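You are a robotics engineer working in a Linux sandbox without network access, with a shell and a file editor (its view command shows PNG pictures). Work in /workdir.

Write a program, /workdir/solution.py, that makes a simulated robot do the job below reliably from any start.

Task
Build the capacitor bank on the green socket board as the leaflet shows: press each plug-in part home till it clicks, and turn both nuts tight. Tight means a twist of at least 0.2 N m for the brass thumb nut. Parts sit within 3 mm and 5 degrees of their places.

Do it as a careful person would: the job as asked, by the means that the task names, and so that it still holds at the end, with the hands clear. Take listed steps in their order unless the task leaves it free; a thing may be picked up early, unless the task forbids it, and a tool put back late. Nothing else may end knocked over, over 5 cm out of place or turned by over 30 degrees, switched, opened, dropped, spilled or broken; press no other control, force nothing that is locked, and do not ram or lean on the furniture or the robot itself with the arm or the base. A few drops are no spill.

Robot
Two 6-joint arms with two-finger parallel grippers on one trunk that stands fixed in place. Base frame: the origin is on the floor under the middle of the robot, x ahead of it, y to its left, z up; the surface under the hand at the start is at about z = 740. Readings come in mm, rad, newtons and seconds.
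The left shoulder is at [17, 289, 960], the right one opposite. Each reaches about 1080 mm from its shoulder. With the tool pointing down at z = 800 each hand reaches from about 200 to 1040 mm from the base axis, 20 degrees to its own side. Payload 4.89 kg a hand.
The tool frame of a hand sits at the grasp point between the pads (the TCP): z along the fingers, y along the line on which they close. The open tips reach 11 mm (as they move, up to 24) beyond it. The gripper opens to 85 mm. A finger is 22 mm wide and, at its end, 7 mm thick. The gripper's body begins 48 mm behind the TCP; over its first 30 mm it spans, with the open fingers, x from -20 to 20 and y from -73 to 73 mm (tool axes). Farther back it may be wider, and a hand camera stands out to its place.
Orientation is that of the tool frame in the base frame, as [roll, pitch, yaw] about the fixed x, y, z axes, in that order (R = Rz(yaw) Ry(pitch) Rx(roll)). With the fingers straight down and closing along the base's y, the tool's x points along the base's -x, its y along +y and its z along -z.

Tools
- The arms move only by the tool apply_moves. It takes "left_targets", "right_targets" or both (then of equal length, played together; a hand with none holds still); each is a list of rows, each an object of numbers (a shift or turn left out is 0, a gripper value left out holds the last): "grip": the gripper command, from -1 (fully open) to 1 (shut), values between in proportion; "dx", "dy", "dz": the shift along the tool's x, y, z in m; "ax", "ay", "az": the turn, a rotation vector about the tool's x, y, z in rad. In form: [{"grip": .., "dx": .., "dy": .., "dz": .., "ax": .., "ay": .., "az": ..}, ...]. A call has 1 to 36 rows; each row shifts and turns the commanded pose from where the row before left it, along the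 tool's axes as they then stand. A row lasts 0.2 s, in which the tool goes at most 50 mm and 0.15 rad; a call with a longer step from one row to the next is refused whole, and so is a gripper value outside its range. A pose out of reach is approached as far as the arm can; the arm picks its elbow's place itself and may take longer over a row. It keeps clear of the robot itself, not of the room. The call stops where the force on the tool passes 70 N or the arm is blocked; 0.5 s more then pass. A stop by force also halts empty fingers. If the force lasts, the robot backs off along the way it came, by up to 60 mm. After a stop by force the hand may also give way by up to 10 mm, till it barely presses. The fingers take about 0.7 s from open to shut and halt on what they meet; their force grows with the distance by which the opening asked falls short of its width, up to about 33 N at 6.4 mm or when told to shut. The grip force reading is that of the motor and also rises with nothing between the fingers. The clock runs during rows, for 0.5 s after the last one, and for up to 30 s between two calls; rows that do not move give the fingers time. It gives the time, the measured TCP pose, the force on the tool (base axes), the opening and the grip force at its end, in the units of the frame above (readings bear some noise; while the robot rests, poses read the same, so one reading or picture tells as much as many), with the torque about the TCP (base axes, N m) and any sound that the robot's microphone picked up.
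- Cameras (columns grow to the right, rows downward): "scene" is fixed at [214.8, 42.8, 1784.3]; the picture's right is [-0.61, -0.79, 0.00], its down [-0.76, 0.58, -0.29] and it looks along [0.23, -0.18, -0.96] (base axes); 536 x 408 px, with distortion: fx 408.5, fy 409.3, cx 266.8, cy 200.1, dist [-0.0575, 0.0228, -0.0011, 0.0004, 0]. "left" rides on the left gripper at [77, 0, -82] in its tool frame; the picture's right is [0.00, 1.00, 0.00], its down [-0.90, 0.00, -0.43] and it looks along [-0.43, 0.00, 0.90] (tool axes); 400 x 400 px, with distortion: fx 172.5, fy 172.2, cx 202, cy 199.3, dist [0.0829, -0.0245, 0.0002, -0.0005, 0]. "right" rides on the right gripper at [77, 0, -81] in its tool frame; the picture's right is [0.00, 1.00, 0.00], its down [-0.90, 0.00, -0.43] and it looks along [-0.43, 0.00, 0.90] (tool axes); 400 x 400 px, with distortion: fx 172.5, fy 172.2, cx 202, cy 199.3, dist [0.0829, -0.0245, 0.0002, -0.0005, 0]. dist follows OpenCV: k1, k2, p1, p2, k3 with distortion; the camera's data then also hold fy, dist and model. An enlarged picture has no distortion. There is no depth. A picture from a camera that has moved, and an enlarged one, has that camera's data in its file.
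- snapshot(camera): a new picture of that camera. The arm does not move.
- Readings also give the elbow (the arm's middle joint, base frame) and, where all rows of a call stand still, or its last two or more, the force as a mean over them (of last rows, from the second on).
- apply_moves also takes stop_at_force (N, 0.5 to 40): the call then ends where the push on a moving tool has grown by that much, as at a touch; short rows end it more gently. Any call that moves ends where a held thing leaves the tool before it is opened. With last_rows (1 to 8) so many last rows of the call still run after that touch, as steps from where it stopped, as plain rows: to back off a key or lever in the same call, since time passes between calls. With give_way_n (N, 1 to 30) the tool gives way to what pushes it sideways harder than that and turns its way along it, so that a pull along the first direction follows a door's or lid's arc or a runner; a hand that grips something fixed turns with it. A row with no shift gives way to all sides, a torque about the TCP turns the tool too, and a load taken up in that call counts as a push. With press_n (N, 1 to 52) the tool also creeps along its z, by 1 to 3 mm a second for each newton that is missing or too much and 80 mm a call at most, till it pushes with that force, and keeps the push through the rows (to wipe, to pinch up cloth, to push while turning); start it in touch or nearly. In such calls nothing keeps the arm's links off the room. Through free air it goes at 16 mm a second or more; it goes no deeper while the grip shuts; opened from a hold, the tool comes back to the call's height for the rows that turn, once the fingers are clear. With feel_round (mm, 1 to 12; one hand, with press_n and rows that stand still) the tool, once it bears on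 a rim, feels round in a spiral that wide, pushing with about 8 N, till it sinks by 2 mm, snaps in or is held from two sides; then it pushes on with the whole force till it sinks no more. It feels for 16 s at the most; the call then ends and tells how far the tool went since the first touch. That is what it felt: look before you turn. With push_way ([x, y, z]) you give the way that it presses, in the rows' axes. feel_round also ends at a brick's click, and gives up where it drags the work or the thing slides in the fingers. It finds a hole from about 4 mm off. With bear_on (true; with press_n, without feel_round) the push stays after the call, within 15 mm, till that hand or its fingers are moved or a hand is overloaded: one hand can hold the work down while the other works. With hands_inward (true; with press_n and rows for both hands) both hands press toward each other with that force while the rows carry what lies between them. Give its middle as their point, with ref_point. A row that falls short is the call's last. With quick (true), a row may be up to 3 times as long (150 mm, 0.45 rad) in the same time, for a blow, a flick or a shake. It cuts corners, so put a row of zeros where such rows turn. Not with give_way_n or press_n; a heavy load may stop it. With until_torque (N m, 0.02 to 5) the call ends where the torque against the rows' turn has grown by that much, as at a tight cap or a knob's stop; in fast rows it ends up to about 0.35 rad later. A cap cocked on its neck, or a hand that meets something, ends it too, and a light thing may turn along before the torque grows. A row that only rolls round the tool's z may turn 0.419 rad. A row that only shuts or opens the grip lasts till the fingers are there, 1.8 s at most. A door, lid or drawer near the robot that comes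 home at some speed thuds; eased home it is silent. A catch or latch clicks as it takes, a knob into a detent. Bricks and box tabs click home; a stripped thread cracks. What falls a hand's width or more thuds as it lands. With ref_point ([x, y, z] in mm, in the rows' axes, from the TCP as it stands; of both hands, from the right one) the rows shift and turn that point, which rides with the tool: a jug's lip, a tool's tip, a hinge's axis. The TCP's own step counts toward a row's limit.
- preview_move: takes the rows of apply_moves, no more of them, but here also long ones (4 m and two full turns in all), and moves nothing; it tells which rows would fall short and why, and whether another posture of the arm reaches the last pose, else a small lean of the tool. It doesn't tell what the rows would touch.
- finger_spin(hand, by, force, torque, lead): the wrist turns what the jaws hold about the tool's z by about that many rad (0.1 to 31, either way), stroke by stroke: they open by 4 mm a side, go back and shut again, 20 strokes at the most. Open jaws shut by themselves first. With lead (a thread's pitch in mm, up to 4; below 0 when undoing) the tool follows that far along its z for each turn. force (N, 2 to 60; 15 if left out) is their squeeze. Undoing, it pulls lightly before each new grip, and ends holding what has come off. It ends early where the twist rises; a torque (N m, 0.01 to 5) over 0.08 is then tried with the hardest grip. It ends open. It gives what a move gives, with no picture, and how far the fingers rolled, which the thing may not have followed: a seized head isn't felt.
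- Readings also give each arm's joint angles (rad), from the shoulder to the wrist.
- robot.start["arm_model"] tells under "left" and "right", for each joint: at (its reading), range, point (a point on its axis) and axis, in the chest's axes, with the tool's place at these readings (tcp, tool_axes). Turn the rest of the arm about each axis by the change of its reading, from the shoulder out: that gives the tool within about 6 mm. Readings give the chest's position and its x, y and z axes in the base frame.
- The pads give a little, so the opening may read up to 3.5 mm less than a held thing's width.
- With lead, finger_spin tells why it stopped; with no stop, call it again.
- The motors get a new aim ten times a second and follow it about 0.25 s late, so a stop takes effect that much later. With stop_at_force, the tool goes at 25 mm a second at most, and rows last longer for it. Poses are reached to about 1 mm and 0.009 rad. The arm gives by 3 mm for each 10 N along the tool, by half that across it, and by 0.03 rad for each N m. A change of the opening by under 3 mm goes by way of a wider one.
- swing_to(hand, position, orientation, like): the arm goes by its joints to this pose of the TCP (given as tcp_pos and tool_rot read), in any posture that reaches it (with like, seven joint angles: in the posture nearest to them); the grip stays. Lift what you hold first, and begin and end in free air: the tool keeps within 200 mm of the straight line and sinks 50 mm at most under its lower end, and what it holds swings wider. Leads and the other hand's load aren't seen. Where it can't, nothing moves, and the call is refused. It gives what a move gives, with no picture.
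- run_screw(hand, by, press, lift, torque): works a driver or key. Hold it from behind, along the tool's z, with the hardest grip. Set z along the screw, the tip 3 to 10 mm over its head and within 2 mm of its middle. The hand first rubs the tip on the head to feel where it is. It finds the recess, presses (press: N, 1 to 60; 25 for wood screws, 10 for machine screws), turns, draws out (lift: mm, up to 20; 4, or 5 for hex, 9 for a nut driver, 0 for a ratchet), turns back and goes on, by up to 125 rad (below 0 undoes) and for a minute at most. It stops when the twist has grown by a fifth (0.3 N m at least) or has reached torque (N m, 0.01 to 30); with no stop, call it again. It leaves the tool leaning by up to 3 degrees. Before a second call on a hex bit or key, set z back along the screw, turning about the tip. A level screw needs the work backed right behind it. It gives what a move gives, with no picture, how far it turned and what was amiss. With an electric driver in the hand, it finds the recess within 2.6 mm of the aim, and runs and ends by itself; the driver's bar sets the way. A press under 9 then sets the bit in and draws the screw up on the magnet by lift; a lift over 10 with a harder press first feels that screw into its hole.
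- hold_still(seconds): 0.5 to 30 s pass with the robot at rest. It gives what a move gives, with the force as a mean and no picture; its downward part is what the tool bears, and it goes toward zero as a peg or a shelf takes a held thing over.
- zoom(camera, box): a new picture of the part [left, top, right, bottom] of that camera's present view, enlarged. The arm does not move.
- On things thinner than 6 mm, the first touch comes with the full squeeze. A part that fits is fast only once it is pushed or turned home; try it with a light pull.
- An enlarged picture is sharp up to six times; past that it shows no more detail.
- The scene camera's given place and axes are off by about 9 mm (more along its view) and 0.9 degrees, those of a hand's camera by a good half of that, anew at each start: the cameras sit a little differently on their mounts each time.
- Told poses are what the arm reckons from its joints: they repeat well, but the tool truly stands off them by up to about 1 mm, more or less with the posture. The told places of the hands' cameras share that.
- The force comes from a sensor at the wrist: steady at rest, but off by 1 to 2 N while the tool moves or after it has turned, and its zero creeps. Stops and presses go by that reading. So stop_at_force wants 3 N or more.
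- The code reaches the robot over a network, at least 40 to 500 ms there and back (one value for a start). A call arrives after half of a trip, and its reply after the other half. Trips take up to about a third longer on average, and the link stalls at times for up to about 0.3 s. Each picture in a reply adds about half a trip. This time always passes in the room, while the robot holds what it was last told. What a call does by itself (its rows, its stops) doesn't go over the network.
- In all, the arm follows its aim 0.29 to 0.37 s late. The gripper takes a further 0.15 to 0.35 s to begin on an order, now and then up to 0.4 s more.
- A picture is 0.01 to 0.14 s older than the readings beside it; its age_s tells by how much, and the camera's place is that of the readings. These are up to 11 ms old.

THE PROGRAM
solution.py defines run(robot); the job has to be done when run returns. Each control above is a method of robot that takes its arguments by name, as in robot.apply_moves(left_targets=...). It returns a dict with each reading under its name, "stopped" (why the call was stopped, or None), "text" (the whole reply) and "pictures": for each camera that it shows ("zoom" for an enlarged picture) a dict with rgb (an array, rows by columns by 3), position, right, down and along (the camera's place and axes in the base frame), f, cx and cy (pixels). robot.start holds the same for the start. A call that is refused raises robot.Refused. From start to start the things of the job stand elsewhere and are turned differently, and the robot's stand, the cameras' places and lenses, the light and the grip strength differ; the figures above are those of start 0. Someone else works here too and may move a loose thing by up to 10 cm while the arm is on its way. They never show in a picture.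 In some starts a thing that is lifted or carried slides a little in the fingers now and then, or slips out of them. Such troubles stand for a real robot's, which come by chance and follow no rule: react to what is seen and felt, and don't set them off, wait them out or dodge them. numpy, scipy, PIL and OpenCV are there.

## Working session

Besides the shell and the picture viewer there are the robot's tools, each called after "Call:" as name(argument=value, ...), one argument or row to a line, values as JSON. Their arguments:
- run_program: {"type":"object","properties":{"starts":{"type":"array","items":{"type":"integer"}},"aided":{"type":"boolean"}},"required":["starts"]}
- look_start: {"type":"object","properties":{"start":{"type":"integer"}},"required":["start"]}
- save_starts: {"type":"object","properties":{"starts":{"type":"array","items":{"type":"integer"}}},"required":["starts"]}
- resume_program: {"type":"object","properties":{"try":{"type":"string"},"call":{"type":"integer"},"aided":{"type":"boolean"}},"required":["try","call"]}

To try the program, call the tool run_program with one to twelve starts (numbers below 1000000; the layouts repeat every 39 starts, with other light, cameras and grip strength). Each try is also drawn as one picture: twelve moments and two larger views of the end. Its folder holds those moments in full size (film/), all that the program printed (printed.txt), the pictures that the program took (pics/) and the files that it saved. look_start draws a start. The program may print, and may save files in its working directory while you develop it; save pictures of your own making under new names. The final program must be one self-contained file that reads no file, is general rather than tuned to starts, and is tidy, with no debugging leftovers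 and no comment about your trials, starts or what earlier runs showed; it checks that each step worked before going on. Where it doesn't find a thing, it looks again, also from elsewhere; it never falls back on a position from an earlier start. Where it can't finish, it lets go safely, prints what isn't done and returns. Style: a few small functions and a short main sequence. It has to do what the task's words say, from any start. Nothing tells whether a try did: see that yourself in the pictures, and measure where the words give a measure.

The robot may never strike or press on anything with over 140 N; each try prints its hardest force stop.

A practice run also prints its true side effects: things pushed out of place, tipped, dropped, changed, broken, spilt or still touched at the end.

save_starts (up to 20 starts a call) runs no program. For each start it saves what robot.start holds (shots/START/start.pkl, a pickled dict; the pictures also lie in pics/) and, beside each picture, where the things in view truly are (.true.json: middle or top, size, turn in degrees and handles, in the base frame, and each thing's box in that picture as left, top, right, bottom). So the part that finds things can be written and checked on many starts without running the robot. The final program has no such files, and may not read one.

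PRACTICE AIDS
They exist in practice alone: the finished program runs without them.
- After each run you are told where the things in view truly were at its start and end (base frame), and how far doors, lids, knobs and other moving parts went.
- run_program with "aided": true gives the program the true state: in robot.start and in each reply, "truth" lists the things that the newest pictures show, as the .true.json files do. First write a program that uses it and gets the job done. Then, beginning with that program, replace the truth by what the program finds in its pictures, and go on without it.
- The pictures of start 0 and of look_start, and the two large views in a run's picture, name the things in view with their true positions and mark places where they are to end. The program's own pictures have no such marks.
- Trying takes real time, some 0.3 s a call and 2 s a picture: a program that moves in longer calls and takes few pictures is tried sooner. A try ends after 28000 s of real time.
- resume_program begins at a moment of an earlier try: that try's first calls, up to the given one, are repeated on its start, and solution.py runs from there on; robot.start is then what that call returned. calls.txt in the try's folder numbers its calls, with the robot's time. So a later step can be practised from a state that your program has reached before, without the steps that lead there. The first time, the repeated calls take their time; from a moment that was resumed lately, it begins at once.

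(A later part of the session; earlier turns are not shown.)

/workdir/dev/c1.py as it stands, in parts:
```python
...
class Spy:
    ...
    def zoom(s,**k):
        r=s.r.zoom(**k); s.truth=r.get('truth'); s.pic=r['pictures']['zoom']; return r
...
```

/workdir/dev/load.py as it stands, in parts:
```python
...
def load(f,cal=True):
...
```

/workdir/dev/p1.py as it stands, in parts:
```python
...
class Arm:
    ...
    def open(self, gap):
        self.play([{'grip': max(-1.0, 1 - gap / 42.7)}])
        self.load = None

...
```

View /workdir/view/a.png

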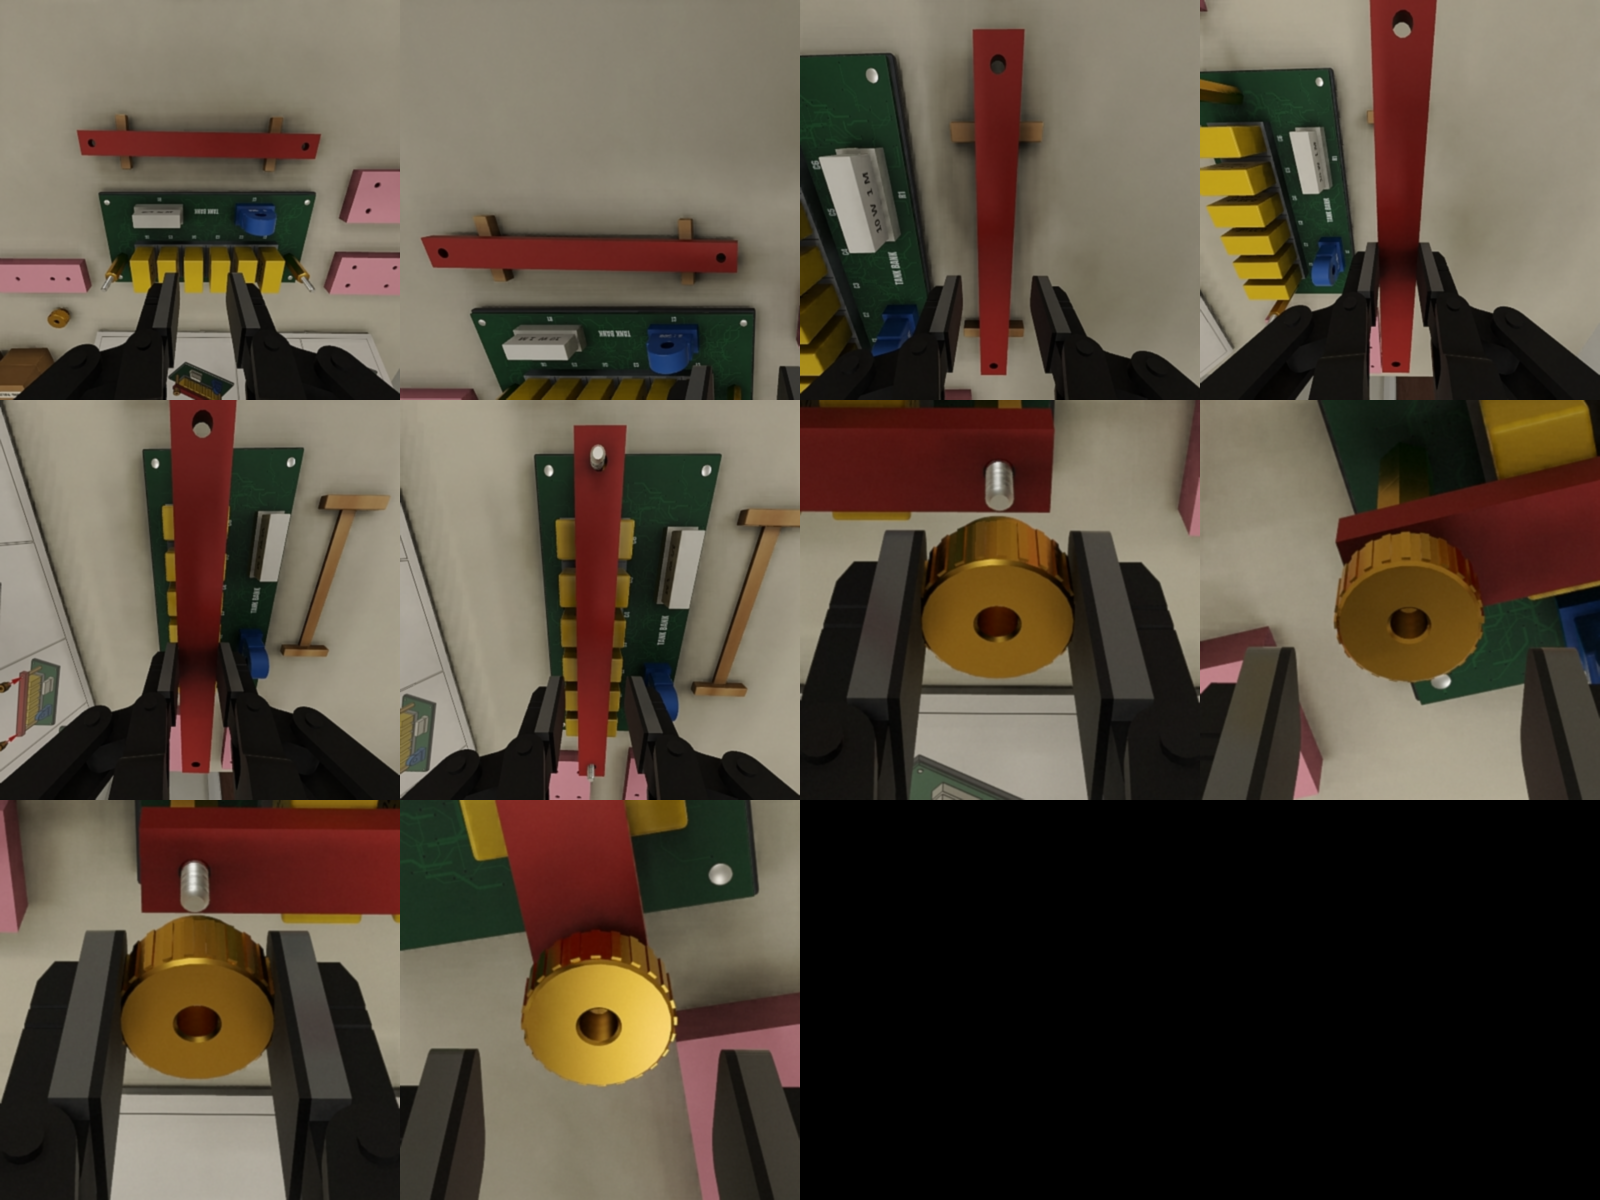

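```bash
cd /workdir; head -8 dev/m.py; python dev/m.py view/a.png 3 1.2 runs/019_start44/pics/{039,427}_zoom.png $(ls runs/019_start44/pics/*_zoom.png | awk -F/ '$4+0>=430 && $4+0<=446' | head -1); ls runs/019_start44/pics | wc -l; cat runs/019_start44/pics/427_zoom.json
```

```text
import sys,cv2,numpy as np
# usage: m.py out cols scale files...
out=sys.argv[1]; cols=int(sys.argv[2]); sc=float(sys.argv[3]); fs=sys.argv[4:]
ims=[cv2.imread(f) for f in fs]
ims=[cv2.resize(i,None,fx=sc,fy=sc,interpolation=cv2.INTER_CUBIC if sc>1 else cv2.INTER_AREA) for i in ims]
H=max(i.shape[0] for i in ims); W=max(i.shape[1] for i in ims)
rows=(len(ims)+cols-1)//cols
M=np.zeros((rows*H,cols*W,3),np.uint8)
336
{"position": [352.9, -56.3, 931.7], "right": [0.0064, 0.7874, 0.6163], "down": [0.9023, -0.2702, 0.3359], "along": [0.4311, 0.5539, -0.7122], "f": 542.7, "cx": 177.4, "cy": 31.7, "age_s": 0.041}
```

View /workdir/view/a.png

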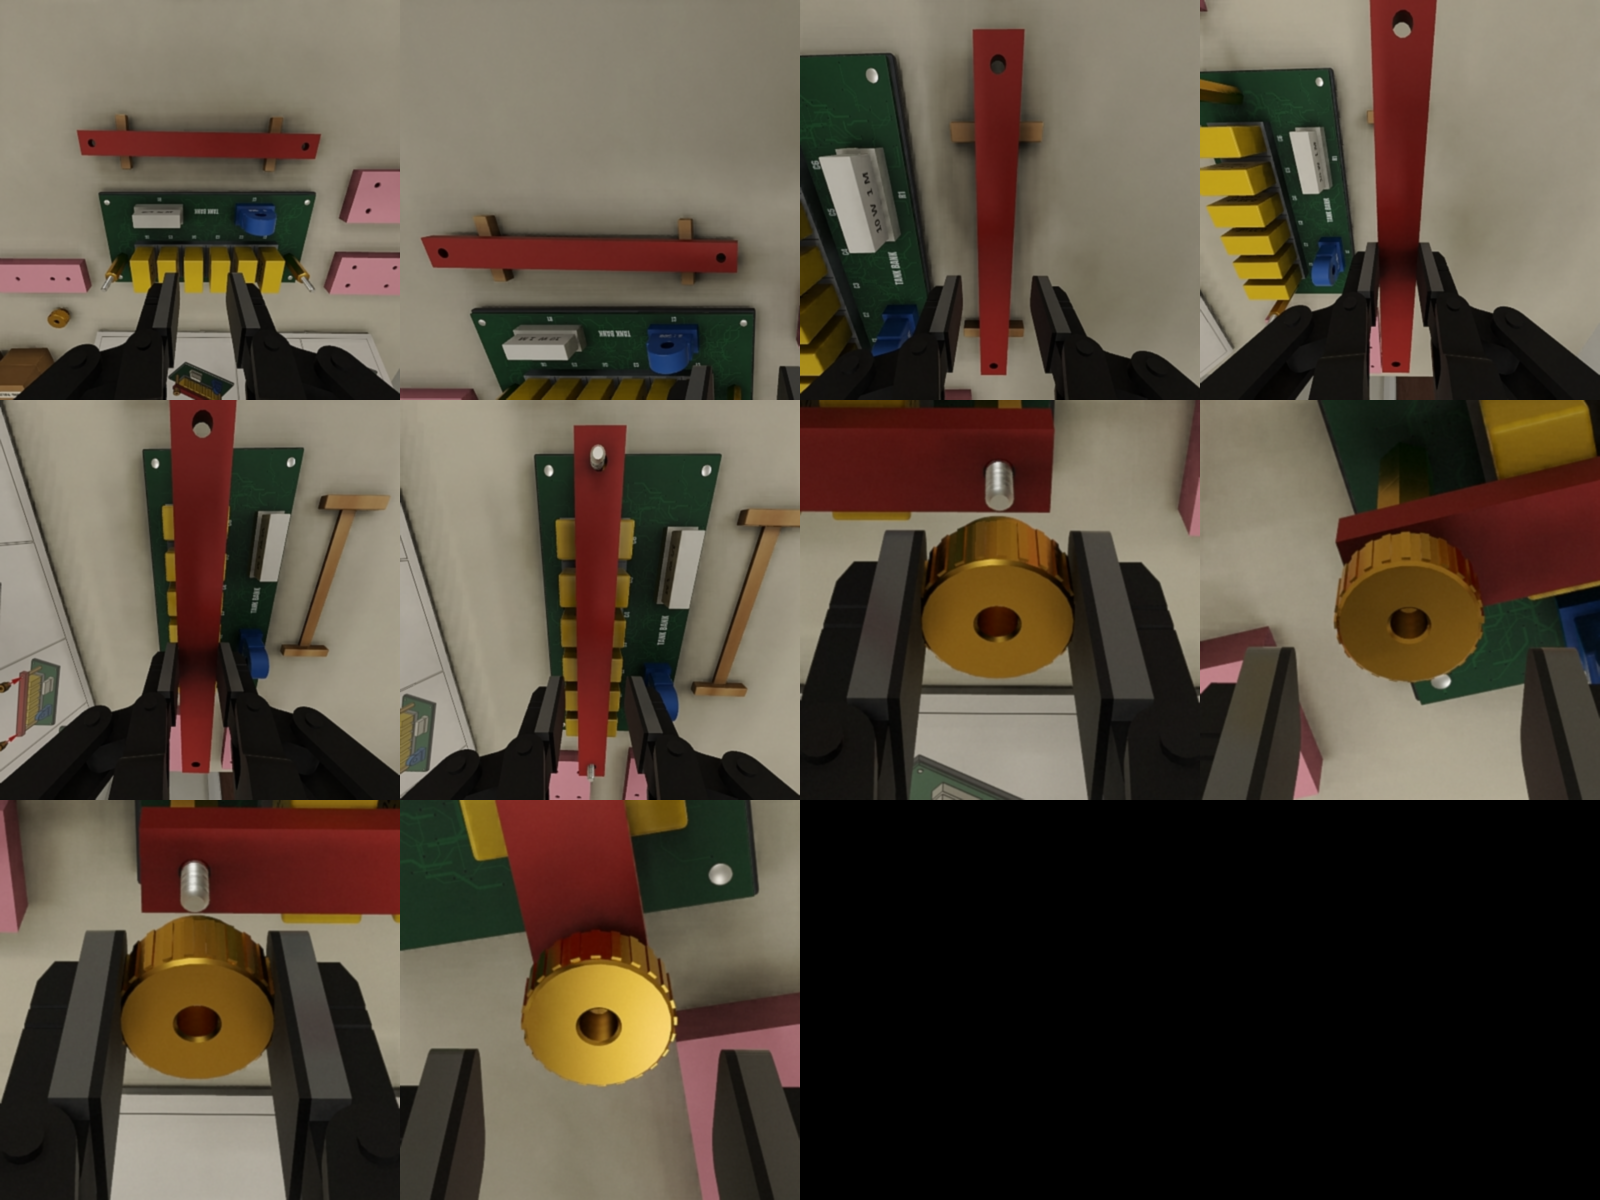

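```bash
cd /workdir; tail -3 dev/m.py; F=$(python - <<'E'
import glob,json
out=[]
for f in sorted(glob.glob('/workdir/runs/019_start44/pics/*zoom.json')):
    p=json.load(open(f))['position']
    if abs(p[0]-605)<8 and abs(p[2]-1012)<8: out.append(f[:-4]+'png')
print(' '.join([out[0],out[6],out[13],out[-1]]))
E
); echo $F; python dev/m.py a 4 1 $F
```

```text
    cv2.putText(i,fs[k].split('/')[-1][:-4],(3,12),0,0.4,(255,0,255),1)
    M[k//cols*H:k//cols*H+i.shape[0],k%cols*W:k%cols*W+i.shape[1]]=i
cv2.imwrite('/workdir/view/'+out+'.png',M)
/workdir/runs/019_start44/pics/049_zoom.png /workdir/runs/019_start44/pics/262_zoom.png /workdir/runs/019_start44/pics/394_zoom.png /workdir/runs/019_start44/pics/616_zoom.png
```

View /workdir/view/a.png

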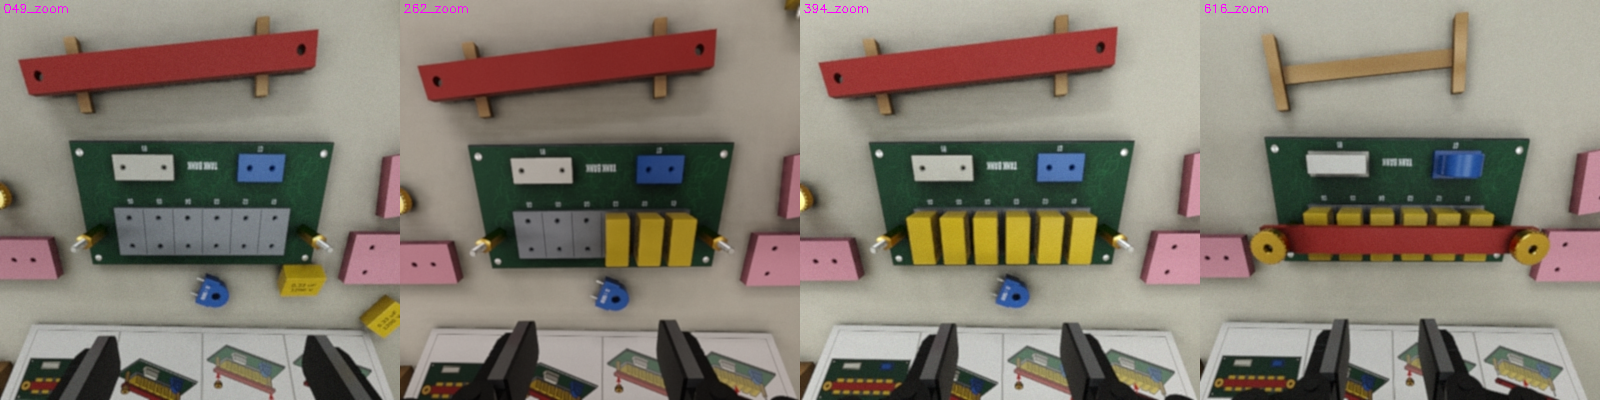

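```bash
cd /workdir; cat dev/mk.sh; wc -l dev/p?.py dev/dbg.py; cat dev/p1.py
```

```text
#!/bin/bash
cd /workdir; cat dev/p1.py dev/p2.py dev/p3.py dev/p4.py "$@" > solution.py; python -m py_compile solution.py; wc -l solution.py
  224 dev/p1.py
  591 dev/p2.py
  184 dev/p3.py
  413 dev/p4.py
   82 dev/dbg.py
 1494 total
"""Builds the capacitor bank: six capacitors, sensor, resistor, clamp bar and two thumb nuts.

Lengths are in mm, angles in degrees, and poses are 4 x 4 matrices in the robot's base frame.
"""
import collections
import functools
import itertools

import cv2
import numpy as np
from scipy import ndimage
from scipy.optimize import least_squares
from scipy.spatial.transform import Rotation

TABLE = 740.0
SOCKET_TOP = TABLE + 22
FREE_AIR = TABLE + 94
inv = np.linalg.inv
norm = np.linalg.norm


class Trouble(Exception):
    """A step did not come out as it should."""


# ---------------------------------------------------------------- geometry

def frame(at=(0, 0, 0), axes=np.eye(3)):
    pose = np.eye(4)
    pose[:3, :3], pose[:3, 3] = axes, at
    return pose


def shift(x=0.0, y=0.0, z=0.0):
    return frame((x, y, z))


def turn(axis, degrees):
    return frame(axes=cv2.Rodrigues(np.eye(3)['xyz'.index(axis)] * np.radians(degrees))[0])


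def nudge(step):
    """The pose made of a shift and a rotation vector in radians."""
    return frame(step[:3], cv2.Rodrigues(np.array(step[3:], float))[0])


def carry(pose, points):
    return np.asarray(points) @ pose[:3, :3].T + pose[:3, 3]


def twist(a, b):
    """The rotation vector from pose a to pose b, in the axes of a."""
    return Rotation.from_matrix(a[:3, :3].T @ b[:3, :3]).as_rotvec()


def apart(a, b):
    """The distance and the angle between two poses."""
    return norm(a[:3, 3] - b[:3, 3]), np.degrees(norm(twist(a, b)))


def at_height(pose, z):
    return shift(z=z - pose[2, 3]) @ pose


def corners(low, high):
    return np.array(list(itertools.product(*zip(low, high))), float)


DOWN = turn('y', 180)


# ---------------------------------------------------------------- the arms

class Arm:
    """One arm with its gripper and its hand camera."""
    JOINTS = [0, 1, 3, 4, 5, 6]

    def __init__(self, robot, name, readings):
        self.robot, self.name, self.readings = robot, name, readings
        self.side = 1 if name == 'left' else -1
        self.offset, self.load = np.zeros(3), None
        model, chest = readings['arm_model'][name], readings['chest position']
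        self.rest, self.limits, points, axes = (
            np.array(model[key])[self.JOINTS] for key in ('at', 'range', 'point', 'axis'))
        self.points, self.axes = points + chest, axes / norm(axes, axis=1, keepdims=True)
        self.rest_tool = frame(np.add(model['tcp'], chest),
                               Rotation.from_matrix(np.transpose(model['tool_axes'])).as_matrix())
        self.lens = picture = readings['pictures'][name]
        camera_axes = np.c_[picture['right'], picture['down'], picture['along']]
        self.mount = inv(self.tool) @ frame(picture['position'], Rotation.from_matrix(camera_axes).as_matrix())

    def read(self, what):
        return np.array(self.readings[f'{self.name}_{what}'])

    @property
    def told(self):
        return frame(self.read('tcp_pos'), Rotation.from_euler('xyz', self.read('tool_rot')).as_matrix())

    @property
    def tool(self):
        return frame(self.offset) @ self.told

    @property
    def gap(self):
        return round(float(self.read('grip_width')))

    def forward(self, joints):
        """The tool's pose at these joint angles, with a point on each joint's axis and that axis."""
        chain, points, axes = np.eye(4), [], []
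        for point, axis, angle in zip(self.points, self.axes, joints - self.rest):
            points.append(carry(chain, point))
            axes.append(chain[:3, :3] @ axis)
            swing = cv2.Rodrigues(axis * angle)[0]
            chain = chain @ frame(point - swing @ point, swing)
        return chain @ self.rest_tool, np.array(points), np.array(axes)

    def solve(self, goal):
        """The joint angles for a pose, or None where it is not comfortably in reach."""
        joints = self.rest.copy()
        heading = self.rest_tool[:2, 0] @ goal[:2, :2]
        joints[5] -= np.arctan2(heading[1], heading[0]) * np.sign(self.axes[5] @ self.rest_tool[:3, 2])
        for _ in range(40):
            pose, points, axes = self.forward(joints)
            miss = np.r_[(goal - pose)[:3, 3] / 300, pose[:3, :3] @ twist(pose, goal)]
            if norm(miss) < 1e-3:
                joints[5] = (joints[5] + np.pi) % (2 * np.pi) - np.pi
                room = np.minimum(joints - self.limits[:, 0], self.limits[:, 1] - joints)
                fine = room.min() > 0.08 and joints[2] > 0.25 and np.sin(joints[4]) > 0.3
                return joints if fine else None
            slopes = np.r_[np.cross(axes, pose[:3, 3] - points).T / 300, axes.T]
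            step = np.linalg.solve(slopes.T @ slopes + 1e-4 * np.eye(6), slopes.T @ miss)
            joints += step / max(1, np.abs(step).max() / 0.4)
        return None

    def call(self, control, **arguments):
        try:
            reply = getattr(self.robot, control)(**arguments)
        except self.robot.Refused as refusal:
            raise Trouble(f'the robot refused a call: {refusal}') from refusal
        self.readings.update(reply)
        return reply

    def play(self, rows, **options):
        for first in range(0, len(rows), 36):
            reply = self.call('apply_moves', **{self.name + '_targets': rows[first:first + 36]}, **options)
            if reply['stopped']:
                break
        return reply

    def path(self, goal, stride):
        """Poses along the straight line to the goal, turning the way that the wrist can."""
        start, now = self.tool, self.read('joint angles')[self.JOINTS]
        distance, angle = apart(start, goal)
        end = self.solve(goal) if angle > 20 else now
        if end is None:
            raise Trouble(f'the {self.name} hand cannot reach {goal[:3, 3].round()}')
        for count in itertools.count(int(max(distance / stride, angle / 8.4)) + 1):
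            poses = [start]
            for share in np.arange(1, count) / count:
                axes = (self.forward(now + (end - now) * share)[0] if angle > 20
                        else start @ nudge(np.r_[0, 0, 0, twist(start, goal) * share]))
                poses.append(frame((start + (goal - start) * share)[:3, 3], axes[:3, :3]))
            poses.append(goal)
            if max(apart(a, b)[1] for a, b in zip(poses, poses[1:])) < 8.5:
                return poses

    def slide(self, goal, stride, **options):
        poses = self.path(goal, stride)
        steps = [np.r_[(inv(a) @ b)[:3, 3] / 1000, twist(a, b)] for a, b in zip(poses, poses[1:])]
        rows = [dict(zip(('dx', 'dy', 'dz', 'ax', 'ay', 'az'), step.tolist())) for step in steps]
        return self.play(rows + [{'dx': 0.0}], **options)

    def move(self, goal, stride=48):
        """Moves the tool straight to the goal, through free space."""
        for tolerance in (0.5, 3):
            if max(apart(self.tool, goal)) > tolerance and self.slide(goal, stride)['stopped']:
                break
        if max(apart(self.tool, goal)) > 6:
            raise Trouble(f'the {self.name} hand did not get through')

    def feel(self, goal, force=7):
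        """Moves the tool gently towards the goal and tells whether it got there without touching anything."""
        return not self.slide(goal, 5, stop_at_force=force)['stopped']

    def press(self, force, radius):
        """Pushes straight down, feeling round for a way in. Tells whether something clicked."""
        reply = self.play([{'dx': 0.0}] * 2, press_n=force, feel_round=radius, push_way=(-self.tool[2, :3]).tolist())
        return 'snap' in str(reply.get('heard'))

    def open(self, gap):
        self.play([{'grip': max(-1.0, 1 - gap / 42.7)}])
        self.load = None

    def shut(self):
        self.play([{'grip': 1.0}])

    def holds(self, width):
        return abs(self.gap - width) <= 3

    def parts(self, tool):
        """The hand and what it carries, as (shape, pose), with the tool placed so."""
        load = [(self.load.kind.whole, tool @ inv(self.load.pose))] if self.load else []
        return [(hand(self.gap, 0), tool)] + load

    def aloft(self, tool):
        """The tool's pose raised as far as it takes to pass over the board and the parts."""
        return shift(z=max(0, FREE_AIR - min(shape.lowest(pose) for shape, pose in self.parts(tool)))) @ tool

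    def eye_at(self, point, yaw=0, tilt=0):
        """The tool's pose that puts the camera at this point."""
        return frame(point) @ turn('z', yaw) @ DOWN @ turn('y', tilt) @ frame(-self.mount[:3, 3])

    def look(self, points):
        """An enlarged picture that takes in these points."""
        seen = carry(inv(self.tool @ self.mount), points)
        flat = seen[:, :2] / np.maximum(seen[:, 2:], 10)
        square = np.minimum((flat ** 2).sum(1, keepdims=True), 2)
        bend = 1 + self.lens['dist'][0] * square + self.lens['dist'][1] * square ** 2
        size = self.lens['rgb'].shape[0]
        spots = np.clip(flat * bend * self.lens['f'] + (self.lens['cx'], self.lens['cy']), 0, size)
        side = max(np.ptp(spots, axis=0).max(), size / 6)
        corner = np.clip((spots.min(0) + spots.max(0) - side) / 2, 0, size - side)
        reply = self.call('zoom', camera=self.name, box=np.r_[corner, corner + side].tolist())
        return View(self, reply['pictures']['zoom'])
```

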